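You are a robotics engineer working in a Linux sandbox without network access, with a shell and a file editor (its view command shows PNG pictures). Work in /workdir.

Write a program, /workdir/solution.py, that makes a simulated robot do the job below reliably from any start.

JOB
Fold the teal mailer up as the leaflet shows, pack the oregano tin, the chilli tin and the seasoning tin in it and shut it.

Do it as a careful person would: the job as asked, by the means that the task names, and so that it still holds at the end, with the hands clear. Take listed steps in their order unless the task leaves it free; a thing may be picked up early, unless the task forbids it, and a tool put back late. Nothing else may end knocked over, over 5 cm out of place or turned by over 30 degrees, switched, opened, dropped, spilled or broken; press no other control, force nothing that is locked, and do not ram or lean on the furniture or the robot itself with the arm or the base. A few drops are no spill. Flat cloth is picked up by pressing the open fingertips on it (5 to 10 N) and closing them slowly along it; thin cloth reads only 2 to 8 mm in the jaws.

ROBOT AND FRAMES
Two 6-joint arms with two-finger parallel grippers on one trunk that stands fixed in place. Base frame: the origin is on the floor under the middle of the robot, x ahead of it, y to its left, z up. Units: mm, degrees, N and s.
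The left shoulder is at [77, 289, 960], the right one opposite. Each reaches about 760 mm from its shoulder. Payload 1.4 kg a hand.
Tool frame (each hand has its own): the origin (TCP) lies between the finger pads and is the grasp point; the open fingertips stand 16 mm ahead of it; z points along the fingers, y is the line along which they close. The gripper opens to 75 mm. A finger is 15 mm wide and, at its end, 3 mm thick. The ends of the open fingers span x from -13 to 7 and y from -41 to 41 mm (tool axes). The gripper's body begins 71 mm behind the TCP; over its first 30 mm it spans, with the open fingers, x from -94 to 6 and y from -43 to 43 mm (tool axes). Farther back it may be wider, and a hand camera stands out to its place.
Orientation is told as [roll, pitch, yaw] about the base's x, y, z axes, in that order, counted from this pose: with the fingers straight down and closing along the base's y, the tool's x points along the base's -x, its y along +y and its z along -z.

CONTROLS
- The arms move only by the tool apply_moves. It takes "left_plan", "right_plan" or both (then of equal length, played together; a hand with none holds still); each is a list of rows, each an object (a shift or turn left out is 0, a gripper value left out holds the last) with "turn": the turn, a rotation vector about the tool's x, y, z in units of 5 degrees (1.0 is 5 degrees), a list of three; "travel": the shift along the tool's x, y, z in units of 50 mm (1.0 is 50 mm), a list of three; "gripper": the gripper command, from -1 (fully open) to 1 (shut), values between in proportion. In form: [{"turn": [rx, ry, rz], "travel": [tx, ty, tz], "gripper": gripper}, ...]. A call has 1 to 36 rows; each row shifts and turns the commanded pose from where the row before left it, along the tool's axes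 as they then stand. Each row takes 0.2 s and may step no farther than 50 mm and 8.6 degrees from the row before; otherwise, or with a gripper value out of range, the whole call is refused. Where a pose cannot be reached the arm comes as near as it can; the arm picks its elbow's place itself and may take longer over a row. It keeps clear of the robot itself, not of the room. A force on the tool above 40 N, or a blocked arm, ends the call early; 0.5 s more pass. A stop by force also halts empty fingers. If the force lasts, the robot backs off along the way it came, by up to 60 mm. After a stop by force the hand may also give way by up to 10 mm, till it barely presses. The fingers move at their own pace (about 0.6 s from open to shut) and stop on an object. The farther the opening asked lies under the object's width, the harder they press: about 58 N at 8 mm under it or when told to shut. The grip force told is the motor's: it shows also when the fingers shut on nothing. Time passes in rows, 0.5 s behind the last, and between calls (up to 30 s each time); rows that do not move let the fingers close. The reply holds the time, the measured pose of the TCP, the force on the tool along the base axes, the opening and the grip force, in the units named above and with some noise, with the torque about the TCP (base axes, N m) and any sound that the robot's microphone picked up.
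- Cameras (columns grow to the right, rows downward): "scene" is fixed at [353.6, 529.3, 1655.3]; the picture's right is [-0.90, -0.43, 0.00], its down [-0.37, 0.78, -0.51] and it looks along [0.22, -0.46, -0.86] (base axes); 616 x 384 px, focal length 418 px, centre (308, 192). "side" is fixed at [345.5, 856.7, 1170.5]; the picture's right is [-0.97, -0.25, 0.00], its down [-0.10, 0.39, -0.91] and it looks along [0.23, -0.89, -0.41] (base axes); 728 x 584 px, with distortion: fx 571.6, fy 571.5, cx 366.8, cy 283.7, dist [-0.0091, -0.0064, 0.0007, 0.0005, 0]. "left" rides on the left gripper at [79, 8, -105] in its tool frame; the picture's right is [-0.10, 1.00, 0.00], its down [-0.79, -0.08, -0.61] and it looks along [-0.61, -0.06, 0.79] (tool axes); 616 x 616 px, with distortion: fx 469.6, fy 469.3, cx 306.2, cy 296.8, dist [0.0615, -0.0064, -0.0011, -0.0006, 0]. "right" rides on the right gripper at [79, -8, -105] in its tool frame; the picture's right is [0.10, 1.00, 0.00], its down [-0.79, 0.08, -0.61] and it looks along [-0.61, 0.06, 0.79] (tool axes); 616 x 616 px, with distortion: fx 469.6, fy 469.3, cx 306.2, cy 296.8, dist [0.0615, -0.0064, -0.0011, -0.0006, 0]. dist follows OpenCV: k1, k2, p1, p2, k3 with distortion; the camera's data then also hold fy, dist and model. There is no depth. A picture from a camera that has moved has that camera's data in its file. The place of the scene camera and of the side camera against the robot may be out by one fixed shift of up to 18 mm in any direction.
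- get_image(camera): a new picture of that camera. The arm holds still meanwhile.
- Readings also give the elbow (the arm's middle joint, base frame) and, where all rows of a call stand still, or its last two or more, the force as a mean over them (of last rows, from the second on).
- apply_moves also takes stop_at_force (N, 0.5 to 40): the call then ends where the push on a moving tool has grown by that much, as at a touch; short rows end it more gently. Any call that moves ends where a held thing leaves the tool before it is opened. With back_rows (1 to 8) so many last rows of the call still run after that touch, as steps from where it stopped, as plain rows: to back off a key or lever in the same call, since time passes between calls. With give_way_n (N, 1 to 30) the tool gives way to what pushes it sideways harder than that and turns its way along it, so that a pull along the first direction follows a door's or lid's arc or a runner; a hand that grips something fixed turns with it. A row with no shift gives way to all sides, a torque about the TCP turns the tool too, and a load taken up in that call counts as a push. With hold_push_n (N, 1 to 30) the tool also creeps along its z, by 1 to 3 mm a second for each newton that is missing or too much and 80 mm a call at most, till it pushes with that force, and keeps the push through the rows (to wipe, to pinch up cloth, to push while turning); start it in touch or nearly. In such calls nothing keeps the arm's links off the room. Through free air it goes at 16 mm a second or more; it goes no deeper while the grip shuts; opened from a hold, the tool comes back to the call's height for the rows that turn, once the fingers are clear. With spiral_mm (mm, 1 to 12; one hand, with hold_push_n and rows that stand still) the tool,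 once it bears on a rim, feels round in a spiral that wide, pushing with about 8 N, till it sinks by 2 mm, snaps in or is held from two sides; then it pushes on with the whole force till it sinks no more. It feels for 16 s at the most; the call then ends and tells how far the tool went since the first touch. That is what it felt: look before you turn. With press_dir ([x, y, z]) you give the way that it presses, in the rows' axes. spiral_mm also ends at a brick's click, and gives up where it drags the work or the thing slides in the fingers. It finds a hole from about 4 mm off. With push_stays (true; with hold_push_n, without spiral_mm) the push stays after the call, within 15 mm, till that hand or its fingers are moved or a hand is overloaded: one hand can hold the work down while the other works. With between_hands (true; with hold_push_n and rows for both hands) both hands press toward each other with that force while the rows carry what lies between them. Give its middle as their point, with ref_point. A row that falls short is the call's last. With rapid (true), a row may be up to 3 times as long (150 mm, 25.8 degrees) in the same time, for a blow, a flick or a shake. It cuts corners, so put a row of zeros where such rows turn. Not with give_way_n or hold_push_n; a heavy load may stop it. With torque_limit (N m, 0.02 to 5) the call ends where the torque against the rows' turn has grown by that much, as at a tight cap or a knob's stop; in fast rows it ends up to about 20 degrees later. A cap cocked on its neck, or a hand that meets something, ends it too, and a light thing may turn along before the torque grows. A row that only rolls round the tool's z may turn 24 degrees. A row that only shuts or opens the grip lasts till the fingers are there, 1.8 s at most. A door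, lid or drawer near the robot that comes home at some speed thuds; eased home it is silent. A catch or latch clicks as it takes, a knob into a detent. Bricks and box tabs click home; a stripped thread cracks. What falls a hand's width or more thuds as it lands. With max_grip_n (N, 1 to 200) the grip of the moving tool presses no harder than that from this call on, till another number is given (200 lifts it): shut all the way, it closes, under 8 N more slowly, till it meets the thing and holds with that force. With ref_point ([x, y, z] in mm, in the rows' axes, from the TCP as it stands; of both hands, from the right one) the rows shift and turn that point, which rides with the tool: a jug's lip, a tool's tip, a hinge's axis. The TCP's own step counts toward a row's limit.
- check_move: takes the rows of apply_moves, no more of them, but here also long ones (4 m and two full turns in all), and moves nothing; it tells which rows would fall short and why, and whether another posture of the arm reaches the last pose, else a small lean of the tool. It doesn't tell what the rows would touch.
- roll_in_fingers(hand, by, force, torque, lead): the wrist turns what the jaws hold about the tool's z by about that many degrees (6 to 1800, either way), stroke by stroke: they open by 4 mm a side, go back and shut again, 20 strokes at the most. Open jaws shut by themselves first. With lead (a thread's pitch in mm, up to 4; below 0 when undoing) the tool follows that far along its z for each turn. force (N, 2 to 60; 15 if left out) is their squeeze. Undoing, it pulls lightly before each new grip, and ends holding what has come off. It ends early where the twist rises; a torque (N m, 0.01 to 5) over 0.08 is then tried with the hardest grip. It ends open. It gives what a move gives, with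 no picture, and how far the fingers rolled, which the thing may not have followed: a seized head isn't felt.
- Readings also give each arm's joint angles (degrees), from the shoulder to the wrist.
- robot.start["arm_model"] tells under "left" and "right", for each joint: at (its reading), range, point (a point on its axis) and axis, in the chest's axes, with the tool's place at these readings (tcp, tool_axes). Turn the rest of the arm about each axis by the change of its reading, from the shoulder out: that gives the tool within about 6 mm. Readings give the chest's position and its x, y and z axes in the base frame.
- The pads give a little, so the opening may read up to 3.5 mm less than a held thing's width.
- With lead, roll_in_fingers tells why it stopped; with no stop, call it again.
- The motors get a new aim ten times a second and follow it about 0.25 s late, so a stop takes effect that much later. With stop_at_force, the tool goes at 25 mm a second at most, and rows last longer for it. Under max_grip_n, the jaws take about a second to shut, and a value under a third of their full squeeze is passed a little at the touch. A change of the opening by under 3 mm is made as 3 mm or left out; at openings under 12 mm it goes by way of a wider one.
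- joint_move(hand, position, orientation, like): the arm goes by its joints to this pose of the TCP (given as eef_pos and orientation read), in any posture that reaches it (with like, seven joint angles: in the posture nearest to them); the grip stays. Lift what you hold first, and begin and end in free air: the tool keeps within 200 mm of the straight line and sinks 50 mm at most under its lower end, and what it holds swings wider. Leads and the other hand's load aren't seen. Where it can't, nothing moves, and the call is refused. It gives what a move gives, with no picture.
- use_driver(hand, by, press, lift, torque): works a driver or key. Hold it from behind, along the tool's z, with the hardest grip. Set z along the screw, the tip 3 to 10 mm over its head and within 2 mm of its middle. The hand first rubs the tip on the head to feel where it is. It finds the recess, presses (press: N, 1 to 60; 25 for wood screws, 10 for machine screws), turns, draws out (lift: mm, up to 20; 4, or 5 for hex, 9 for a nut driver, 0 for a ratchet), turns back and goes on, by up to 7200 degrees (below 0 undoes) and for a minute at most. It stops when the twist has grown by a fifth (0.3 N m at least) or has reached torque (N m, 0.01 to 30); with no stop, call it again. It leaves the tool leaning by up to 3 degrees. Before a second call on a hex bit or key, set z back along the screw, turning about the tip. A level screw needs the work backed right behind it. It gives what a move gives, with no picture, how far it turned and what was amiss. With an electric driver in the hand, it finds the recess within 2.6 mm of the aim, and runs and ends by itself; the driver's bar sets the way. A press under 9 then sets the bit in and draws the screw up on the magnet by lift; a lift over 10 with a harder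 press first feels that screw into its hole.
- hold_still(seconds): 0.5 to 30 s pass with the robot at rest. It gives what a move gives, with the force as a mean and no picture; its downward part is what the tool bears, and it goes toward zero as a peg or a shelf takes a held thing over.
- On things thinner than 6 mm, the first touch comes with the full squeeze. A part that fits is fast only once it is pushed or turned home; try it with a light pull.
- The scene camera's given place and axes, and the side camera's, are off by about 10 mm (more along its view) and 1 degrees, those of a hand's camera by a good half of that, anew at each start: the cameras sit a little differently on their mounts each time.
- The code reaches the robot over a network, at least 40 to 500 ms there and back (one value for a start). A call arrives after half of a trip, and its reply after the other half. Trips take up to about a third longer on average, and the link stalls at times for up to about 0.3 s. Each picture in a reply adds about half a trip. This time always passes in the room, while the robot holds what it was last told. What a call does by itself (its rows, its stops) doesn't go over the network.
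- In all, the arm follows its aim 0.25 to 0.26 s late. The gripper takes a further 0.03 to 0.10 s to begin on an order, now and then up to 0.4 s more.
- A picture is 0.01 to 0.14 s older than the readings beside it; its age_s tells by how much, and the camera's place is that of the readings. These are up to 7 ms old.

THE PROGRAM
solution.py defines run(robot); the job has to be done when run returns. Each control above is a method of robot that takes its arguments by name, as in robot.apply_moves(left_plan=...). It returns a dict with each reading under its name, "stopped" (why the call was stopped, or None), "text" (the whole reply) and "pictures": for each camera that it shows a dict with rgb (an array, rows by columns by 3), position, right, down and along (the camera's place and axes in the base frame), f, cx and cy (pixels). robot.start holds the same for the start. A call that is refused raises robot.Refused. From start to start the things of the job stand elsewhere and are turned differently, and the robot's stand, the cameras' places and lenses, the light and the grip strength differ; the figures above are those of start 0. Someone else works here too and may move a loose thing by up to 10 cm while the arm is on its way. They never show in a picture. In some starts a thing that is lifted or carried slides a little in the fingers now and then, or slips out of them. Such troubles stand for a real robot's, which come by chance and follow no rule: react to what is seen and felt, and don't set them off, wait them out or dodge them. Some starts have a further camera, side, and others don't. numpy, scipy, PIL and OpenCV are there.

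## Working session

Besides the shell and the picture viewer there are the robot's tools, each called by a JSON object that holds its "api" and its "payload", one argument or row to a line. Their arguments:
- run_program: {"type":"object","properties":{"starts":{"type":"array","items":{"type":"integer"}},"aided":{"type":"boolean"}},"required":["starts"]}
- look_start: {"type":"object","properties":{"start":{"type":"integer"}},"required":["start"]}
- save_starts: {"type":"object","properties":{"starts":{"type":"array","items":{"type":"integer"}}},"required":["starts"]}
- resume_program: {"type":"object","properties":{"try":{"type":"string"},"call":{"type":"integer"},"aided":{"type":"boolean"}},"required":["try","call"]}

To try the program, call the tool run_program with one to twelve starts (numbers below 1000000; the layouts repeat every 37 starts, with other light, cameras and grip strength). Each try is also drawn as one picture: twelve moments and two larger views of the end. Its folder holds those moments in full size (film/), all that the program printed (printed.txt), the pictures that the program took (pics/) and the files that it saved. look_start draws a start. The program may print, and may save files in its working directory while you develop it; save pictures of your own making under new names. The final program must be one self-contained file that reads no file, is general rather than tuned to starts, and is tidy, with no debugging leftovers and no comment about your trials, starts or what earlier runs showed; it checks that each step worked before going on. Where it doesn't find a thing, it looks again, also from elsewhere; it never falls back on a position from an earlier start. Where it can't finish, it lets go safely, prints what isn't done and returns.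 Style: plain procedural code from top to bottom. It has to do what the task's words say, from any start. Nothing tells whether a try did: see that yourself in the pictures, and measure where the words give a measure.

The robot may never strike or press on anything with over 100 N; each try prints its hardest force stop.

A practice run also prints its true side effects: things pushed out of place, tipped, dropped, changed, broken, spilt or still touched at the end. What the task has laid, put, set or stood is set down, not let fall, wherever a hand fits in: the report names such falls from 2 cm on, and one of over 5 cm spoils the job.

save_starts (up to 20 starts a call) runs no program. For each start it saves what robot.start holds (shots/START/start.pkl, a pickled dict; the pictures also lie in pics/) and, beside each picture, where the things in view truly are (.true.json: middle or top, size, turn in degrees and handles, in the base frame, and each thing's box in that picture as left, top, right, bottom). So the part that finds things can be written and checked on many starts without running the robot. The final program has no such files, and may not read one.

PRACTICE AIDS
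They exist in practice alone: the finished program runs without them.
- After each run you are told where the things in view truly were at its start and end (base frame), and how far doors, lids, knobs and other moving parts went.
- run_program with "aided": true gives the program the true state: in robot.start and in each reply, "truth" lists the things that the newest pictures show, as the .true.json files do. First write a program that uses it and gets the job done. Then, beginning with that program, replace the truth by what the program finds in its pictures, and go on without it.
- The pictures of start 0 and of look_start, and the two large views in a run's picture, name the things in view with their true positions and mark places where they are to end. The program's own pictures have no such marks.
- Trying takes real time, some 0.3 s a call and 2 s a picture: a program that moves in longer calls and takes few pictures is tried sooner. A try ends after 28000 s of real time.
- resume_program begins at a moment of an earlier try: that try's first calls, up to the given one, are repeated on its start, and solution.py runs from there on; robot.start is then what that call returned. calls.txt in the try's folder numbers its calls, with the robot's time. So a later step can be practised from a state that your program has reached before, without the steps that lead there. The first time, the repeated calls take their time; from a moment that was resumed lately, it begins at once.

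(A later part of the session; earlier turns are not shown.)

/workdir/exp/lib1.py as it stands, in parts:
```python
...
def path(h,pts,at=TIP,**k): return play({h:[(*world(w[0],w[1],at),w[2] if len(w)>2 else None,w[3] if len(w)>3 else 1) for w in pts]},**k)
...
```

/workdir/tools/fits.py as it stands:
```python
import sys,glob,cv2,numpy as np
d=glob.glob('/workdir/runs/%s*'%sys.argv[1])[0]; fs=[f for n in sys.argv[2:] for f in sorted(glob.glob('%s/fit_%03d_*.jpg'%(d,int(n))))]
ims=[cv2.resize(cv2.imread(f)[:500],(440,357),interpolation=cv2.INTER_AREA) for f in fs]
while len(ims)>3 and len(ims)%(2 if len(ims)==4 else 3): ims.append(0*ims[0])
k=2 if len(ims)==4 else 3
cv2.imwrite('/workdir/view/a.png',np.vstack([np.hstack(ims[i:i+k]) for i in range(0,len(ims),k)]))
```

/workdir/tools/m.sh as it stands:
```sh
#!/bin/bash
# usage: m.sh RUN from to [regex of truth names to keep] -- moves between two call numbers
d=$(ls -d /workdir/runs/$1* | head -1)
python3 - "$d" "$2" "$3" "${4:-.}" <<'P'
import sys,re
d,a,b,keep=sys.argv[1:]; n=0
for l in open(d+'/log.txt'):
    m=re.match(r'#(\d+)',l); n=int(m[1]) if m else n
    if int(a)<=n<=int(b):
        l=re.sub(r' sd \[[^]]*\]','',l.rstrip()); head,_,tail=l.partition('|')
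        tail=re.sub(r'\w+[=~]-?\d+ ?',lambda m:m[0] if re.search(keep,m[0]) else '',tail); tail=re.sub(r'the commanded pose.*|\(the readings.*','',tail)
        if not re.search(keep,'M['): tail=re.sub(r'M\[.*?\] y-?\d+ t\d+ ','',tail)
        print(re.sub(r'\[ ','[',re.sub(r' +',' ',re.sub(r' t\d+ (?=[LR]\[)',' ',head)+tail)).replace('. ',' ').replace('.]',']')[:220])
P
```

View /workdir/view/a.png

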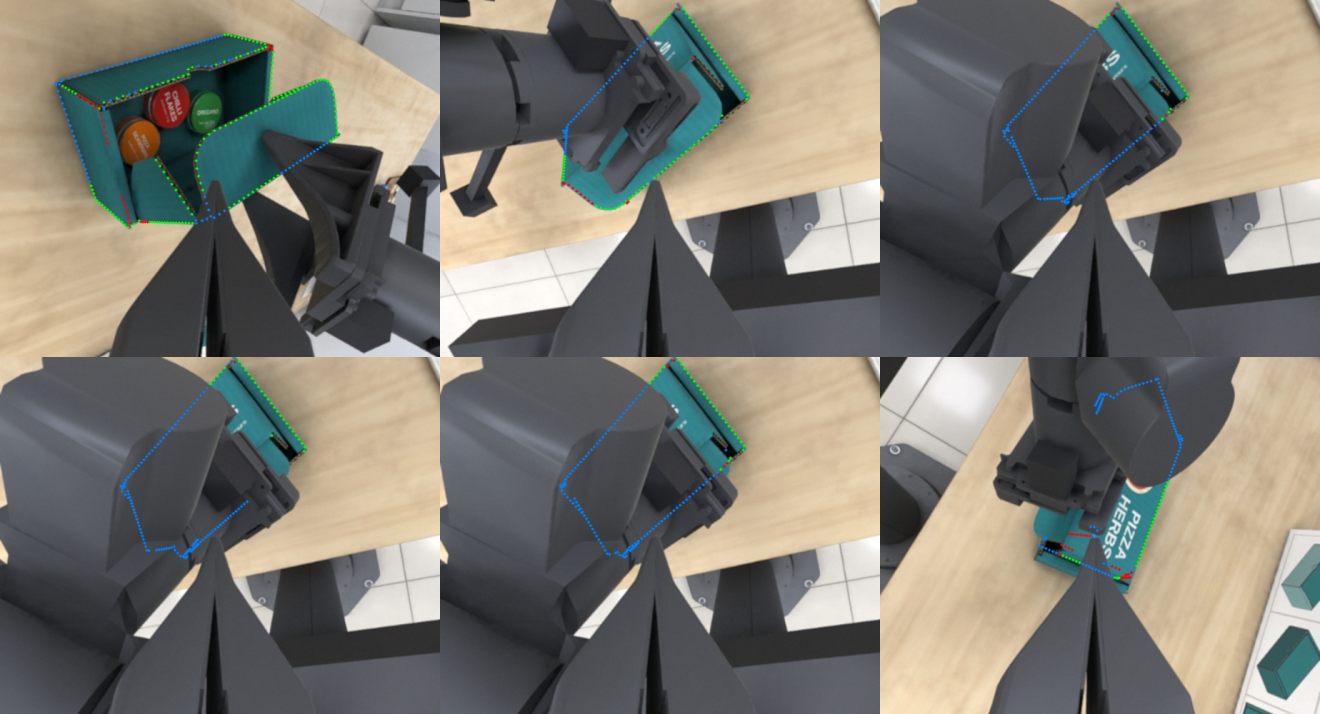

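```bash
cd /workdir && for d in runs/050_start*; do ls -l --time-style=full-iso $d | sort -k7 | awk '{print $7,$9}' | sed -n '2,3p;$p'; cat $d/printed.txt; done; python3 - <<'E'
import os,glob
fs=sorted(glob.glob('/workdir/runs/061_start12/pics/*.png'),key=os.path.getmtime); print(len(fs))
E
tools/m.sh 061 325 344 'back|inR|topR|outR' | grep -v aim; tools/m.sh 061 369 378 'back|inR|topR|outR' | grep -v aim;  tools/m.sh 061 410 411 'back|inR|topR|outR'
```

```text
00:00:00.000000000 calls.txt
00:00:00.000000000 film.png
03:24:25.937914336 log.txt
bearings ok #72 154s
layout ok #94 77s
FAILED back GiveUp('the tuck does not lift off the table') | M[416  44 741] y-17 t0 
00:00:00.000000000 calls.txt
00:00:00.000000000 film.png
03:23:57.425913133 log.txt
bearings ok #72 133s
layout ok #90 72s
FAILED back GiveUp('the tuck does not lift off the table') | M[394  89 741] y-4 t0 back=2
82
#325 L[-62 -58 40.4] F[2 -1 13] w2.7 R[95.5 -18.9 70.3] F[4 -4 1] w70.2 back~86 inR=61 outR=64 topR=52
#326 L[-61.5 -57.9 40.3] F[0 -2 16] w2.7 R[92.1 -19.2 71.2] F[6 -7 2] w70.2 back~86 inR=61 outR=67 topR=52
#327 L[-62.4 -57.8 40.5] F[1 -1 14] w2.7 R[87.2 -19.6 73.2] F[2 -2 1] w70.2 back=85 inR=61 outR=73 topR=52
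#328 L[-63.2 -57.9 40.3] F[1 -3 16] w2.7 R[81.7 -22 71.7] F[2 -1 2] w70.2 back=85 inR=61 outR=78 topR=52
#329 L[-61.4 -57.9 40.5] F[-1 2 15] w2.7 R[71.4 -22.6 72.4] F[4 -3 0] w70.2 back=85 inR=61 outR=90 topR=52
#330 L[-63.5 -57.9 40.5] F[1 -0 16] w2.7 R[82 -25.6 58.5] F[8 -7 1] w57.2 back=85 inR=61 outR=78 topR=52
#331 L[-63.6 -57.9 40.5] F[2 -1 13] w2.7 R[79.5 -25.2 51.2] F[-5 6 -0] w54.3 back=85 inR=61 outR=80 topR=53
#332 L[-63.6 -57.9 40.5] F[0 -1 14] w2.7 R[79.1 -24.9 44.7] F[10 -7 2] w49.4 back=85 inR=64 outR=83 topR=57
#333 L[-63.5 -57.9 40.5] F[1 -1 14] w2.7 R[81.2 -23.7 38.2] F[6 -4 0] w41.3 back=85 inR=71 outR=86 topR=63
#334 L[-63.5 -57.9 40.5] F[-0 -1 14] w2.7 R[85.5 -22.5 32.4] F[9 -7 1] w31.6 back=85 inR=78 outR=87 topR=70
#335 L[-63.5 -57.9 40.5] F[0 -0 14] w2.7 R[89 -21.7 28.4] F[4 -3 2] w24.3 back=85 inR=86 outR=88 topR=74
#336 L[-63.5 -57.9 40.5] F[-0 -1 15] w2.7 R[84.1 -20.4 6.3] F[-0 -0 2] w38.1 back=82 inR=85 outR=89 topR=72
#337 L[-63.5 -57.9 40.4] F[1 -0 15] w2.7 R[89.4 -20.5 5.5] F[-4 1 -0] w23.0 back=82 inR=97 outR=89 topR=71
#338 L[-61.7 -57.4 43.5] F[-0 1 0] w2.7 R[94.2 -20.3 5.3] F[2 -2 -0] w11.6 back=82 inR=109 outR=90 topR=69 stopped in row 4 (right hand): the held thing left the tool; 
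#339 L[-63.9 -58 39.9] F[0 -4 17] w2.7 R[94.3 -19.7 5.8] F[-3 2 1] w8.6 back=82 inR=112 outR=90 topR=68
#340 L[-63.6 -57.9 40 ] F[1 -2 15] w2.7 R[94.1 -19.9 24.1] F[-1 1 0] w10.3 back=83 inR=109 outR=90 topR=69
#341 L[-63.5 -57.9 39.9] F[-0 -2 16] w2.7 R[93.8 -22.3 7.1] F[3 -2 4] w10.3 back=83 inR=110 outR=90 topR=69
#342 L[-63.5 -57.9 39.9] F[0 -2 15] w2.7 R[94 -21.4 24.1] F[-1 0 -0] w10.5 back=83 inR=110 outR=90 topR=69
#343 L[-63.6 -57.8 39.9] F[0 -2 14] w2.7 R[95.4 -21.1 8.9] F[8 -9 5] w8.6 back=83 inR=110 outR=90 topR=70
#344 L[-63.6 -57.8 39.9] F[1 -2 15] w2.7 R[95.3 -23.7 80.6] F[-9 8 -0] w33.5 back~83 inR=63 outR=52 topR=51
#369 L[-63.2 -57.8 40.4] F[1 -1 16] w2.7 R[87.8 -21.7 25.6] F[2 -2 2] w23.0 back=85 inR=88 outR=89 topR=73
#370 L[-63.2 -57.8 40.4] F[0 -2 15] w2.7 R[83.4 -22.9 3.2] F[3 -3 1] w38.1 back=82 inR=87 outR=89 topR=70
#371 L[-63.1 -57.8 40.4] F[1 -1 15] w2.7 R[90.5 -21.6 4.2] F[-3 2 -1] w21.6 back=82 inR=103 outR=89 topR=68
#372 L[-62.1 -57.2 43.2] F[-0 1 1] w2.7 R[93 -21.8 3.9] F[0 -0 -1] w12.2 back=82 inR=108 outR=90 topR=70 stopped in row 4 (right hand): the held thing left the tool; 
#373 L[-62.7 -57.8 40 ] F[1 -6 14] w2.7 R[94.3 -20.9 4.5] F[-5 4 0] w8.4 back=82 inR=111 outR=90 topR=69
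#374 L[-63.3 -57.9 40.3] F[-0 -2 15] w2.7 R[94.7 -20.2 22.2] F[-0 0 -2] w9.5 back=83 inR=110 outR=90 topR=70
#375 L[-63.3 -57.8 40.3] F[0 -1 15] w2.7 R[95.5 -20.4 5.4] F[8 -7 2] w9.5 back=83 inR=104 outR=90 topR=76
#376 L[-63.2 -57.9 40.3] F[1 -2 13] w2.7 R[94.1 -21.7 24.9] F[1 0 -0] w10.5 back=83 inR=104 outR=90 topR=75
#377 L[-63.1 -57.8 40.3] F[1 -2 14] w2.7 R[94.5 -22.6 4.3] F[-8 6 1] w13.0 back=83 inR=102 outR=90 topR=78
#378 L[-63.1 -57.8 40.3] F[1 -1 16] w2.7 R[96.3 -20.8 80.7] F[-7 5 -1] w34.0 back~83 inR=102 outR=90 topR=77
#410 R[94.6 -6.6 92.2] F[8 -8 -2] w0.0 back~87 inR=101 outR=90 topR=78
#411 L[-62.7 -58 40 ] F[-0 -0 15] w2.7 R[94.1 -8.7 89.4] F[6 -5 -2] w0.0 back~87 inR=98 outR=90 topR=81 heard: click, click
STATE sideR call 411
===== gripR
make_way right 0 [439.2 110.3 -100 ] 14.0 grip_wall
```

```bash
cd /workdir && tools/m.sh 061 446 459 'lid|beL|wL|M' | grep -v aim; python3 tools/fits.py 061 382 463 632
```

```text
#446 L[-182.7 85.7 99.1] F[1 -13 0] w0.0 M[454 100 742] y-82 t0 beL=-13 lid~-17 
#447 L[-120.1 81.9 21.4] F[-0 -8 2] w0.0 R[95.5 -19.5 37.1] F[-1 -1 14] w8.6 M[454 100 742] y-82 t0 beL=-13 lid~-17 
#448 L[-134.1 60.7 21.8] F[-0 5 -2] w0.0 R[96.3 -18.7 37 ] F[2 -2 16] w8.6 M[454 100 741] y-82 t0 beL=9 lid~-17 
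#449 L[-138.4 57.2 21.9] F[1 3 -1] w0.0 R[95 -19.2 37.2] F[1 0 15] w8.6 M[454 100 741] y-82 t0 beL=12 lid~-17 
#450 L[-137.9 46.6 22.3] F[-0 5 -1] w0.0 R[96 -18.4 37.1] F[0 -1 15] w8.6 M[454 100 742] y-82 t0 beL=25 lid~-17 
#451 L[-131 34 22.2] F[-1 5 -3] w0.0 R[94.5 -18.5 37.4] F[1 -2 16] w8.6 M[454 100 741] y-82 t0 beL=42 lid~-17 
#452 L[-120.5 23.3 23.3] F[-1 4 -2] w0.0 R[94.1 -19 37.5] F[2 -0 15] w8.6 M[454 100 741] y-82 t0 beL=61 lid~-17 
#453 L[-109.3 20.7 23.8] F[-2 2 -1] w0.0 R[94 -19 37.3] F[1 0 14] w8.6 M[454 100 741] y-82 t0 beL=75 lid~-17 
#454 L[-98.7 20.2 24.3] F[-1 -4 -0] w0.0 R[93.9 -19.5 37 ] F[2 -1 15] w8.6 M[454 100 741] y-82 t0 beL=90 lid~-17 
#455 L[-88.2 23.3 27.1] F[-2 -4 1] w0.0 R[94 -19.8 36.8] F[1 0 14] w8.6 M[454 100 742] y-82 t0 beL=105 lid~-17 wL=-4
#456 L[-80 29.5 25.9] F[-3 -5 1] w0.0 R[94.7 -19.9 36.7] F[2 -2 14] w8.6 M[456 100 742] y-82 t0 beL=116 lid~-17 wL=-9
#457 L[-70.7 41.8 24.3] F[-4 -6 1] w0.0 R[95 -20 36.9] F[-1 2 14] w8.9 M[459 98 742] y-84 t0 beL=131 lid~-17 wL=-15
#459 L[-190.5 31.2 92.6] F[0 -1 -2] w0.0 R[97.2 -19 36.9] F[0 -2 15] w8.9 M[459 98 741] y-84 t0 beL=76 lid~-17 wL=-4
```

View /workdir/view/a.png

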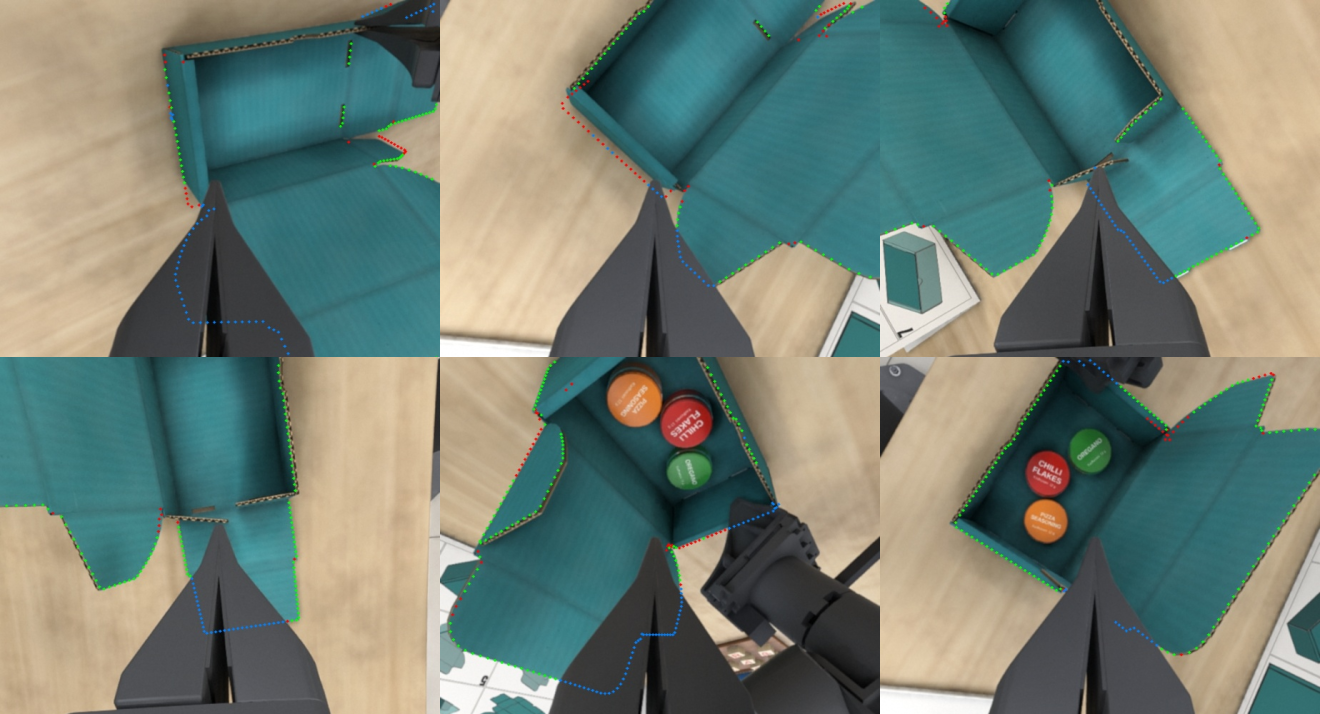

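```bash
cd /workdir && ls && wc -l src/*.py && cat src/a_base.py && cat exp/all.py && cat exp/full.py
```

```text
__pycache__
an
exp
pics
runs
shots
solution.py
src
start0
tools
view
   171 src/a_base.py
   319 src/b_vision.py
   382 src/c_motion.py
   226 src/d_place.py
   190 src/e_fold.py
   280 src/f_sides.py
   124 src/g_tins.py
   201 src/h_lid.py
   113 src/x_debug.py
  2006 total
"""Folds a roll-end mailer from its flat blank, packs three tins into it and shuts it.

Lengths are in mm and angles in degrees.  The mailer's frame has its origin on the table under the middle of the
floor, X to the right side wall and Y to the lid.
"""
import cv2
import numpy as np
from scipy.ndimage import map_coordinates
from scipy.optimize import least_squares
from scipy.spatial import cKDTree

HANDS = ('left', 'right')
SIDE = {'left': 1, 'right': -1}
OTHER = {'left': 'right', 'right': 'left'}
OPEN, SHUT = -1., 1.
S = {}


class GiveUp(Exception):
    """A step did not work and cannot be repeated."""


# ---------------------------------------------------------------- geometry

def A(*values):
    return np.array(values, float)


X, Y, Z = np.eye(3)


def unit(v):
    return np.array(v, float) / np.linalg.norm(v, axis=-1, keepdims=True)


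def sin(angle):
    return np.sin(np.radians(angle))


def cos(angle):
    return np.cos(np.radians(angle))


def atan(y, x):
    return np.degrees(np.arctan2(y, x))


def wrap(angle):
    return (angle + 180) % 360 - 180


def turn(vector):
    """The rotation matrix of a rotation vector."""
    return cv2.Rodrigues(np.radians(np.array(vector, float)))[0]


def turn_of(R):
    """The rotation vector of a rotation matrix."""
    axis = A(R[2, 1] - R[1, 2], R[0, 2] - R[2, 0], R[1, 0] - R[0, 1]) / 2
    size = np.linalg.norm(axis)
    return axis / max(size, 1e-12) * atan(size, (np.trace(R) - 1) / 2)


def Rx(angle):
    return turn([angle, 0, 0])


def Ry(angle):
    return turn([0, angle, 0])


def Rz(angle):
    return turn([0, 0, angle])


def tool_axes(fingers, camera):
    """The tool's axes with the fingers pointing one way and the camera as far as can be toward another."""
    z = unit(fingers)
    x = unit(camera - z * (camera * z).sum(-1, keepdims=True))
    return np.stack([x, np.cross(z, x), z], -1)


def lean(toward, angle):
    """Straight down, tipped by an angle toward a level direction."""
    return -Z * cos(angle) + unit(toward) * sin(angle)


# ---------------------------------------------------------------- the arms

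JOINT_RANGE = np.array([[-148, 173], [-88, 118], [2, 175], [-88, 88], [2, 178], [-118, 118]], float)
FLANGE = np.array([[0., 0, 1], [0, 1, 0], [-1, 0, 0]])
WRIST_TO_TCP = A(44, 0, 166.3)
TIP = A(.5, 0, 16)
STIFFNESS = A(80, 80, 80, 12, 15, 15)
MASSES = A(1.4, 1., .45, .4, .7)
# What may be off in an arm: its joints' zeros, gains and sag, its foot's shift and tilt, its camera's shift and tilt.
ERROR_MEAN = np.r_[np.zeros(12), 0, .04, .08, .5, .5, .1, np.zeros(12)]
ERROR_SIZE = np.r_[.4, .6, .6, 3, 2, 2, [.012] * 6, .01, .05, .1, .4, .6, .2, 25, 25, 15, .6, .8, 4, 9, 7, 9, .7, .7, .7]


def shoulder(hand):
    return A(60, 300 * SIDE[hand], 960)


def forward(hand, q):
    """The TCP's pose at these joint angles, and a point and the axis of each joint."""
    s = SIDE[hand]
    R = Rz(-s * q[0])
    points = [shoulder(hand), shoulder(hand) + 20 * R[:, 0]]
    for angle, link in ((q[1], (0, 0, 264)), (q[2] - 90, (245, 0, 60)), (q[3], (74, 0, 0))):
        R = R @ Ry(angle)
        points.append(points[-1] + R @ link)
    T = R @ Rz(s * (q[4] - 90)) @ Rx(-s * q[5]) @ FLANGE
    axes = [-s * Z, R[:, 1], R[:, 1], R[:, 1], s * R[:, 2], -s * T[:, 2]]
    return points[-1] + T @ WRIST_TO_TCP, T, np.array(points + points[-1:]), np.array(axes)


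def inverse(hand, p, R):
    """The joint angles of TCP poses, and how far they stay from the arm's limits."""
    s = SIDE[hand]
    w, U = p - R @ WRIST_TO_TCP - shoulder(hand), R @ FLANGE.T
    pan = atan(w[..., 1], w[..., 0])
    ahead = cos(pan) * U[..., 0, 0] + sin(pan) * U[..., 1, 0]
    across = cos(pan)[..., None] * U[..., 1, :] - sin(pan)[..., None] * U[..., 0, :]
    acos = lambda c: np.degrees(np.arccos(np.clip(c, -1, 1)))
    yaw, pitch, roll = 90 - acos(across[..., 0]), atan(-U[..., 2, 0], ahead), atan(-across[..., 2], across[..., 1])
    out, up = np.hypot(w[..., 0], w[..., 1]) - 20 - 74 * cos(pitch), w[..., 2] + 74 * sin(pitch)
    upper, fore, span = 264., np.hypot(245, 60), np.hypot(out, up)
    lift = atan(out, up) - acos((upper ** 2 + span ** 2 - fore ** 2) / (2 * upper * span))
    elbow = acos((span ** 2 - upper ** 2 - fore ** 2) / (2 * upper * fore)) + atan(60, 245)
    q = np.stack([-s * pan, lift, elbow, pitch - lift - elbow + 90, 90 + s * yaw, -s * roll], -1)
    return q, np.minimum(np.minimum(q - JOINT_RANGE[:, 0], JOINT_RANGE[:, 1] - q).min(-1), (upper + fore - span) / 2)


def posture(hand, p, R):
    """The joint angles of a TCP pose and the torques that gravity puts on the joints there."""
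    q = inverse(hand, p, R)[0]
    _, T, points, axes = forward(hand, q)
    centres = np.array([(points[1] + points[2]) / 2, (points[2] + points[3]) / 2, points[3], points[4], points[4] + T @ (5, 0, 60)])
    moments = [MASSES[k:] @ (centres[k:] - point) for k, point in zip((0, 0, 1, 2, 4, 4), points)]
    return q, np.cross(axes, moments)[:, 2] * 9.81e-3


def erring_pose(hand, q, torques, error):
    """Where an arm with these errors truly holds its TCP."""
    p, R = forward(hand, q + error[:6] + error[6:12] * (q - (30, 30, 100, 30, 90, 0)) - error[12:18] * torques)[:2]
    tilt = turn(error[21:24])
    return shoulder(hand) + error[18:21] + tilt @ (p - shoulder(hand)), tilt @ R


def true_pose(hand, p, R):
    """Where the TCP truly is when it reads p and R."""
    q, torques = posture(hand, p, R)
    p0, R0 = forward(hand, q)[:2]
    p1, R1 = erring_pose(hand, q, torques, S['error'][hand])
    return p + p1 - p0, R1 @ R0.T @ R


def reading_for(hand, p, R):
    """What the TCP has to read in order to be at p and R."""
    aim, axes = p, R
    for _ in range(3):
        got, got_axes = true_pose(hand, aim, axes)
        aim, axes = aim + p - got, R @ got_axes.T @ axes
    return aim, axes


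def reading(hand, reply=None):
    reply = reply or S['reply']
    roll, pitch, yaw = reply[hand + '_orientation']
    return A(*reply[hand + '_eef_pos']), Rz(yaw) @ Ry(pitch) @ Rx(roll) @ np.diag([-1., 1, -1])


def stage_list():
    return [('bearings', get_bearings), ('layout', lambda: lay_out(wall_plans())), ('back', raise_back_wall), ('front', raise_front_wall),
            ('gripF', lambda: take_hold('front', ('left', 'upright'))), ('earsR', lambda: fold_ears('right')), ('sideR', lambda: build_side('right')), ('gripR', lambda: grip_wall('right', 'side')),
            ('earsL', lambda: fold_ears('left')), ('sideL', lambda: build_side('left')), ('pack', pack), ('gripL', lambda: (park('right'), look_lid('left', {}), take_hold('side', ('right', 'side')))),
            ('wingR', lambda: square_wing('right')), ('gripR2', lambda: grip_wall('right', 'side')), ('wingL', lambda: square_wing('left')),
            ('tuck', bend_tuck), ('shut', shut_lid)]


def go_on(robot, run, call, first, last='shut'):
    load_at(robot, run, call); from_stage(robot, first, last)


def from_stage(robot, first, last='shut'):
    todo = stage_list(); names = [n for n, _ in todo]
    stages(robot, todo[names.index(first):names.index(last) + 1])


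def run(robot):
    begin(Spy(robot))
    stages(robot, stage_list())
```

```bash
cd /workdir && cat src/c_motion.py
```

```text
# ---------------------------------------------------------------- moving

# Points of a hand, in the tool's frame: camera, gripper body and wrist.
HAND_POINTS = np.array([[104, -20, -105], [104, 20, -105], [79, 0, -85], [79, 0, -125], [-94, -45, -62], [-94, 45, -62],
                        [6, -58, -71], [6, 58, -71], [-80, 0, -170], [-8, 0, -170], [-44, 40, -170], [-44, -40, -170]], float)
# A finger's rim as x, thickness and z; and balls round the gripper's body, its motor and its camera as x, y, z and radius.
FINGER = [(0, 0, 14), (-4, 1, 0), (4, 4, -14), (-24, 4, -14), (4, 8, -38), (-43, 8, -38), (-68, 11, -54)]
HAND_BALLS = [(x, y, -77, 15) for x in (-81, -44, -7) for y in (-32, 0, 32)] + [(-44, 0, z, 33) for z in (-115, -155, -195)] \
    + [(20, 0, -130, 9), (50, 0, -125, 9), (89, 0, -118, 26)]


def mailer_frame(place=None):
    x, y, yaw = S['place'] if place is None else place
    return A(x, y, TABLE), Rz(yaw)


def in_room(point, axes, at=TIP, place=None):
    """The TCP pose that puts the tool's point 'at' on a point of the mailer's frame."""
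    origin, F = mailer_frame(place)
    return origin + F @ (np.array(point, float) - axes @ at), F @ axes


def tip_now(hand, at=TIP, force=(0, 0, 0)):
    """Where a point of the tool is now while it pushes with a force, and the tool's axes, in the mailer's frame."""
    origin, F = mailer_frame()
    p, R = bearing(hand, *true_pose(hand, *reading(hand)), -F @ force, at, False)
    return F.T @ (p + R @ at - origin), F.T @ R


def margin(hand, p, R):
    """How much room a TCP pose leaves to the arm's limits, the robot's body and the table; below 0 it is not to be had."""
    points = p[..., None, :] + HAND_POINTS @ np.swapaxes(R, -1, -2)
    body = np.maximum(points[..., 0] - 168, 800 - points[..., 2]) / 2
    return np.minimum(inverse(hand, p, R)[1], np.minimum(body, (points[..., 2] - TABLE - 5) * 2).min(-1))


def move(plans, step=25., swing=6., **options):
    """Plays lists of (position, axes, grip[, rows]) in the room's frame, one list a hand, all in step."""
    rows, aims = {h: [] for h in plans}, {h: [] for h in plans}
    last = {h: S['aim'][h] for h in plans}
    for k in range(max(map(len, plans.values()))):
        goals = {h: plan[min(k, len(plan) - 1)] for h, plan in plans.items()}
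        ends = {h: reading_for(h, *goal[:2]) for h, goal in goals.items()}
        count = max(max(np.linalg.norm(ends[h][0] - last[h][0]) / step, np.linalg.norm(turn_of(last[h][1].T @ ends[h][1])) / swing,
                        *goals[h][3:], 1) for h in plans)
        count = int(np.ceil(count - 1e-6))
        for h in plans:
            p, R = last[h]
            shift, spin = (ends[h][0] - p) / count, turn_of(R.T @ ends[h][1]) / count
            for _ in range(count):
                rows[h].append({'travel': (R.T @ shift / 50).tolist(), 'turn': (spin / 5).tolist()})
                if goals[h][2] is not None:
                    rows[h][-1]['gripper'] = float(goals[h][2])
                p, R = p + shift, R @ turn(spin)
                aims[h].append((p, R))
            last[h] = ends[h]
    total = len(rows[next(iter(plans))])
    size = int(np.ceil(total / np.ceil(total / 36)))
    for first in range(0, total, size):
        reply = S['reply'] = S['robot'].apply_moves(**{h + '_plan': rows[h][first:first + size] for h in plans}, **options)
        S['heard'] += reply['text']
        short = [h for h in plans if reply['stopped'] or h + ' hand out of reach' in reply['text']]
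        for h in plans:
            S['aim'][h] = reading(h) if h in short else aims[h][min(first + size, total) - 1]
        if short:
            return False
    return True


def bearing(hand, p, R, force, at=TIP, motors=True, torque=(0, 0, 0)):
    """The pose to aim at so that the soft arm, held up at p and R, pushes with a force at a point of the tool."""
    q = inverse(hand, p, R)[0]
    p0, R0, points, axes = forward(hand, q)
    give = S['error'][hand][12:18].clip(0) + motors * np.degrees(1 / STIFFNESS)
    p1, R1 = forward(hand, q + (np.cross(axes, p0 + R0 @ at - points) @ force + axes @ torque) / 1000 * give)[:2]
    return p + p1 - p0, R1 @ R0.T @ R


def step_to(point, axes, grip=None, rows=1, force=(0, 0, 0), at=TIP, torque=(0, 0, 0)):
    """A waypoint in the mailer's frame: where the tool's point 'at' goes, and the force it is to push with there."""
    return {'point': np.array(point, float), 'axes': axes, 'grip': grip, 'rows': rows, 'force': np.array(force, float), 'at': at, 'torque': torque}


def sweep(plans, **options):
    """Moves the hands through their waypoints, in step."""
    F = mailer_frame()[1]
    return move({h: [(*bearing(h, *in_room(w['point'], w['axes'], w['at']), F @ w['force'], w['at'], True, F @ w['torque']), w['grip'], w['rows'])
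                     for w in plan] for h, plan in plans.items()}, **options)


def hover(hand, point, axes, grip=SHUT, at=TIP):
    return fly(hand, *in_room(point, axes, at), grip)


def arm_balls(hand, p, R, width):
    """Centres and radii of balls that cover a hand and its forearm, for TCP poses."""
    local = np.array([(x, s * (width / 2 + thick), z, 3) for s in (-1, 1) for x, thick, z in FINGER] + HAND_BALLS)
    q = inverse(hand, p, R)[0][..., None]
    ahead, pitch = X * cos(q[..., 0, :]) - Y * sin(q[..., 0, :]) * SIDE[hand], q[..., 1:4, :].sum(-2) - 90
    elbow = shoulder(hand) + ahead * (20 + 264 * sin(q[..., 1, :])) + Z * 264 * cos(q[..., 1, :])
    wrist = p - R @ WRIST_TO_TCP - 74 * (ahead * cos(pitch) - Z * sin(pitch))
    forearm = wrist[..., None, :] + (elbow - wrist)[..., None, :] * np.linspace(0, 1, 5)[:, None]
    return np.concatenate([p[..., None, :] + local[:, :3] @ np.swapaxes(R, -1, -2), forearm], -2), np.r_[local[:, 3], [42] * 5]


def clearance(hand, p, R, width=None):
    """How far an arm stays, at TCP poses, from the mailer, from other things, from the other arm and from its own limits."""
    other, (origin, F) = OTHER[hand], mailer_frame()
    balls, radii = arm_balls(hand, p, R, S['reply'][hand + '_width'] if width is None else width)
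    card = cKDTree(np.concatenate([FACES[name] @ turned.T + shift for name, (turned, shift) in panel_poses(S['angles']).items()]))
    things = np.minimum(np.maximum(room_at(balls), balls[..., 2] - TABLE - 25), room_at(balls, False))
    gaps = np.minimum(card.query((balls - origin) @ F)[0], things)
    for centre, radius in zip(*arm_balls(other, *true_pose(other, *reading(other)), S['reply'][other + '_width'])):
        gaps = np.minimum(gaps, np.linalg.norm(balls - centre, axis=-1) - radius - 25)
    return np.minimum((gaps - radii).min(-1), 2.5 * margin(hand, p, R))


def flight(hand, p, R):
    """Poses on a clear way to a pose: off the start, across with the wrist's joints turning evenly, and onto the goal."""
    p0, R0 = true_pose(hand, *S['aim'][hand])
    q0, q1 = inverse(hand, p0, R0)[0], inverse(hand, p, R)[0]
    count = int(max(np.linalg.norm(p - p0) / 25, abs(q1 - q0).max() / 6)) + 2
    turns = np.array([R0] * 6 + [forward(hand, q)[1] for q in np.linspace(q0, q1, count)[1:-1]] + [R] * 6)
    random = np.random.default_rng(0)
    for tries, size in ((1, 0), (150, 45), (300, 110)):
        off, onto = random.normal(size=(2, tries, 3)) * size + size * Z
        ways = np.concatenate([np.linspace(p0 + 0 * off, p0 + off, 6, axis=1), np.linspace(p0 + off, p + onto, count, axis=1)[:, 1:-1],
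                               np.linspace(p + onto, p + 0 * onto, 6, axis=1)], 1)
        clear = clearance(hand, ways, turns)
        gone = np.cumsum(np.linalg.norm(np.diff(ways, axis=1, prepend=ways[:, :1]), axis=-1), 1)
        wanted = np.minimum(np.minimum(clear[:, :1] + .15 * gone, clear[:, -1:] + .15 * (gone[:, -1:] - gone)) - 2, 18)
        lack = (wanted - clear).max(1).clip(0)
        best = np.argmin(lack + .01 * gone[:, -1])
        if lack[best] < 3:
            break
    LOG('   fly', hand, 'size', size, 'lack %.0f' % lack[best], 'ends', clear[best, [0, -1]], [f.function for f in __import__('inspect').stack()[2:5]]) if size or clear[best, -1] < 5 else 0
    return list(zip(ways[best], turns))[5:None if size else -5]


def fly(hand, p, R, grip=None):
    """Goes to a pose through free air, once more from where the hand reads if it did not get there."""
    for _ in range(3):
        move({hand: [(*pose, grip) for pose in flight(hand, p, R)]}, step=40., swing=8.3)
        S['aim'][hand], aim = reading(hand), S['aim'][hand]
        there, axes = true_pose(hand, *reading(hand))
        if np.linalg.norm(there - p) < 12 and np.linalg.norm(turn_of(axes.T @ R)) < 4:
            S['aim'][hand] = aim
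            return True
    return False


def park(hand, grip=None):
    """Takes a hand out of the way, to its own side."""
    s = SIDE[hand]
    return fly(hand, A(300, 40 + 440 * s, TABLE + 200), tool_axes(lean(X, 15), -X), grip)


# ---------------------------------------------------------------- looking

def snap(camera):
    """A new view: the picture, where its camera truly is, and how far that may be off."""
    pic = colours(dict(S['robot'].get_image(camera=camera)['pictures'][camera]))
    if camera not in HANDS:
        return (pic, *camera_pose(pic), (15., 1.5))
    eye, axes = camera_pose(pic)
    pic['mount'] = S['mount'][camera]
    R = axes @ pic['mount'][1].T
    pic['reading'] = eye - R @ pic['mount'][0], R
    return hand_view(camera, pic)


def hand_view(hand, pic):
    return (pic, *mounted(pic, true_pose(hand, *pic['reading']), S['error'][hand]), (1., .25))


def mounted(pic, pose, error):
    """The pose of a hand's camera when the TCP has this pose."""
    p, R = pose
    return p + R @ (pic['mount'][0] + error[24:27]), R @ turn(error[27:30]) @ pic['mount'][1]


def fingertip_pixel(pics, error):
    """Where the end of the shut fingers stands out against the card, or None."""
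    u, v = np.int32(pixels(pics[0], tip_in_camera(pics[0], error)))
    finger = np.mean([~pic['card'][v - 25:v + 30, u - 30:u + 31] for pic in pics], 0) > .7
    rows = np.flatnonzero(finger.sum(1) >= 4)
    if len(pics) < 5 or not len(rows) or not 3 < rows[0] < 45:
        return None
    return A(u - 30 + np.nonzero(finger[rows[0] + 1:rows[0] + 5])[1].mean(), v - 25 + rows[0] - .5)


def tip_in_camera(pic, error):
    eye, axes = mounted(pic, (np.zeros(3), np.eye(3)), error)
    return (A(4.8, 0, 15.5) - eye) @ axes


def solve_arm(hand, shots):
    """The arm's errors that best explain where its camera was found in pictures of the blank, and what is left over."""
    pics = [pic for pic, _ in shots]
    postures = [posture(hand, *pic['reading']) for pic in pics]
    weights = [np.linalg.inv(np.linalg.cholesky(fit['cov'][3:, 3:] + np.diag([.5] * 3 + [.1] * 3) ** 2)) for _, fit in shots]
    tip = fingertip_pixel(pics, S['error'][hand])

    def residuals(error):
        parts = []
        for (pic, fit), (q, torques), weight in zip(shots, postures, weights):
            eye, axes = mounted(pic, erring_pose(hand, q, torques, error), error)
            parts.append(weight @ np.r_[fit['cameras'][0][0] - eye, turn_of(fit['cameras'][0][1] @ axes.T)])
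        if tip is not None:
            parts.append(pixels(pics[0], tip_in_camera(pics[0], error)) - tip)
        return np.r_[np.concatenate(parts), (error - ERROR_MEAN) / ERROR_SIZE]

    result = least_squares(residuals, S['error'][hand], x_scale=ERROR_SIZE, loss='soft_l1', f_scale=2., max_nfev=8)
    return result.x, np.sqrt((result.fun[:6 * len(shots)].reshape(-1, 6) ** 2).mean(1))


def camera_from_blank(view, spread):
    """Fits a camera's pose to the flat blank at its known place; None if the picture does not bear that out."""
    pic, eye, axes, _ = view
    best = fit_mailer([(pic, eye, axes, spread)], S['place'], {}, slack=(.01, .01), reaches=(30, 20, 12, 7, 4, 3))
    if best['good'] < .75 * best['seen']:
        _, x, y, yaw = match_blank([view], S['place'][:2], 70, S['place'][2] + np.arange(-10, 11, 2), 4.)
        back = Rz(S['place'][2] - yaw)
        moved = (pic, mailer_frame()[0] + back @ (eye - A(x, y, TABLE)), back @ axes, spread)
        best = max(best, fit_mailer([moved], S['place'], {}, slack=(.01, .01), reaches=(20, 12, 7, 4, 3, 3)), key=lambda f: f['score'])
    return best if best['good'] > max(60, .7 * best['seen']) else None


def calibration_poses(hand, count):
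    """Poses over the blank, as unlike each other as the arm allows, from which the camera sees much of its rim."""
    random = np.random.default_rng(0)
    origin, F = mailer_frame()
    toward = unit((origin - shoulder(hand)) * (1, 1, 0))
    pool = []
    for _ in range(2500):
        p = origin + A(*random.uniform(-170, 170, 2), random.uniform(65, 170))
        R = tool_axes(lean(Rz(random.uniform(-180, 180)) @ X, random.uniform(0, 45)), Rz(random.uniform(-110, 110)) @ -toward)
        eye, sight = p + R @ (79, 0, -105), R @ (-.45, 0, .89)
        spot = F.T @ (eye + sight * (TABLE - eye[2]) / min(sight[2], -.01) - origin)
        points = p + HAND_POINTS @ R.T
        if sight[2] < -.6 and abs(spot[0]) < 150 and -70 < spot[1] < 200 and points[:, 0].max() < origin[0] + 190 \
                and points[:, 2].min() > TABLE + 60 and margin(hand, p, R) > 12:
            pool.append((p, R, inverse(hand, p, R)[0] * (2, 2, 1.5, 1, 1.3, .7)))
    if len(pool) < count:
        raise GiveUp('the %s hand cannot look at the blank' % hand)
    chosen = [max(pool, key=lambda c: c[0][2] - 150 * (c[1] @ (-.45, 0, .89))[2])]
    while len(chosen) < count:
        chosen.append(max(pool, key=lambda c: min(np.linalg.norm(c[2] - d[2]) for d in chosen)))
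    tour = [chosen.pop(0)]
    while chosen:
        tour.append(chosen.pop(int(np.argmin([np.linalg.norm(c[2] - tour[-1][2]) for c in chosen]))))
    return [pose[:2] for pose in tour]


def calibrate(hand, count=12):
    """Learns how the arm and its camera are off by looking at the flat blank from many sides; tells whether the pictures agree."""
    shots, S['error'][hand] = [], ERROR_MEAN.copy()
    for pose in calibration_poses(hand, count):
        fly(hand, *pose, SHUT)
        view = snap(hand)
        fit = camera_from_blank(view, (25., 5.) if len(shots) < 3 else (12., 4.))
        if fit:
            shots.append((view[0], fit))
            S['error'][hand], misfit = solve_arm(hand, shots)
    LOG('cal', hand, len(shots), misfit.round(1), [f['good'] for _, f in shots]); LOG(np.array2string(S['error'][hand], precision=2))
    if len(shots) < .7 * count or (misfit > 2.5).sum() > 2:
        return False
    S['error'][hand] = solve_arm(hand, [shot for shot, off in zip(shots, misfit) if off <= 2.5])[0]
    S['pictures'][hand] = [pic for pic, _ in shots]
    return True


def begin(robot):
    S.clear()
    S.update(robot=robot, reply=robot.start, heard='', angles={}, tins={}, pictures={}, error={h: ERROR_MEAN.copy() for h in HANDS},
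             aim={h: reading(h, robot.start) for h in HANDS}, mount={})
    for hand in HANDS:
        if hand in robot.start.get('pictures', {}):
            (p, R), (eye, axes) = reading(hand), camera_pose(robot.start['pictures'][hand])
            S['mount'][hand] = R.T @ (eye - p), R.T @ axes


def best_fit(views, place, guesses, free, slack):
    """The fit to edges and outline that comes out best, starting from each guess."""
    fits = []
    for guess in guesses:
        matched = match_outline(views, place, guess, free)
        for angles in (guess, matched) if strain(matched, guess, free) else [guess]:
            fit = fit_mailer(views, place, angles, free, slack)
            fit['mismatch'] = mismatch(views, fit['place'], fit['angles'])
            fit['score'] -= .1 * fit['mismatch'] + strain(fit['angles'], guess, free)
            fit['fine'] = fit['good'] > max(25, .55 * fit['seen']) and fit['mismatch'] < 500 * len(views)
            fits.append(fit)
    return max(fits, key=lambda f: f['score'])


def believe(views, free, guesses, slack):
    """Corrects the mailer's place and the free creases by these views; tells whether they showed those most in doubt."""
    guesses = [{**S['angles'], **guess} for guess in guesses]
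    fit = best_fit(views, S['place'], guesses, free, slack)
    if not fit['fine'] and 'holder' not in S:
        fit = max(fit, best_fit(views, match_folded(views[-1], S['place'], guesses[-1]), guesses, free, (12., 5.)), key=lambda f: f['score'])
    SEEN(views, fit, guesses, free, slack)
    if not fit['fine']:
        return False
    if 'holder' in S:
        (holder, point, axes, force), (old, F), (new, G) = S['holder'], mailer_frame(), mailer_frame(fit['place'])
        S['holder'] = holder, G.T @ (old + F @ point - new), G.T @ F @ axes, force
    S['place'], S['angles'] = fit['place'], fit['angles']
    return all(fit['doubt'][name] < .75 * size for name, size in free.items() if size >= 8)


def look(hand, free={}, guesses=({},), slack=(4., 1.5)):
    """Looks at the mailer from where the hand is."""
    return believe([snap(hand)], free, guesses, slack)


def inspect(hand, target, sight, free={}, guesses=({},), slack=(4., 1.5), distance=350.):
    """Looks at a point of the mailer along a direction, for creases also from above, and from elsewhere if that does not tell."""
    views = []
    for attempt, aside in enumerate((0 * Z, -3 * Z - .5 * Y, .6 * Y, -Z + .5 * Y, -.5 * Y)):
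        origin, F = mailer_frame()
        survey(hand, origin + F @ target, F @ (unit(sight) + aside), distance + 15 * attempt)
        views = views[-1:] * bool(free) + [snap(hand)]
        if len(views) > bool(free) and believe(views, free, guesses, slack):
            return
    raise GiveUp('the mailer does not look as it should')


def survey(hand, target, sight, distance=340., grip=SHUT):
    """Brings a hand's camera to look at a point of the room, as nearly along a direction as the arms allow."""
    random = np.random.default_rng(0)
    sights = unit(unit(sight) + random.normal(0, .22, (3000, 3)))
    R = tool_axes(sights, random.normal(size=(3000, 3))) @ Ry(24)
    p = target - distance * random.uniform(.85, 1.15, (3000, 1)) * sights - R @ (79, 0, -105)
    turning = abs(inverse(hand, p, R)[0] - inverse(hand, *reading(hand))[0]).max(1)
    best = np.argmax(.5 * np.minimum(clearance(hand, p, R), 30) + 25 * sights @ unit(sight) - .015 * turning)
    fly(hand, p[best], R[best], grip)


def opening(width):
    """The gripper's command for an opening."""
    return 1 - width / 37.5


def fingertip(axes, width, toward):
    """The end of the finger that lies farther toward a direction, in the tool's frame."""
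    return TIP + A(0, (width / 2 + 1) * np.sign(axes[:, 1] @ toward), 0)


def hold(hand, w, force=18):
    """Presses the mailer on the table with the shut fingertips."""
    point, axes = w['point'], w['axes']
    hover(hand, point + 60 * Z, axes)
    sweep({hand: [step_to(point + 8 * Z, axes), step_to(point, axes, rows=2), step_to(point, axes, rows=4, force=-force * Z)]})
    S['holder'] = hand, point, axes, force


def braced(hand, plan, **options):
    """Moves one hand through its waypoints while the hand that holds the mailer pushes back against it."""
    def against(w):
        _, point, axes, press = S['holder']
        force = -.7 * w['force'] * (1, 1, 0)
        return step_to(point, axes, force=force - press * Z, torque=np.cross(w['point'] - point, force) * (0, 0, 'rest' in S))

    return sweep({hand: plan, **({OTHER[hand]: [against(w) for w in plan]} if 'holder' in S else {})}, **options)


def given(point):
    """How far a point of the mailer has gone along with the fingers that grip it."""
    if 'rest' not in S:
        return np.zeros(3)
    (p0, R0), (p1, R1), F = S['rest'], reading(S['holder'][0]), mailer_frame()[1]
    return 1.3 * (F.T @ (p1 - p0) + np.cross(F.T @ np.radians(turn_of(R1 @ R0.T)), point - S['holder'][1]))


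def let_go(height=90):
    """Lifts the hand that holds the mailer."""
    hand, point, axes, _ = S.pop('holder')
    sweep({hand: [step_to(point + 4 * Z, axes, rows=4), step_to(point + height * Z, axes)]})
```

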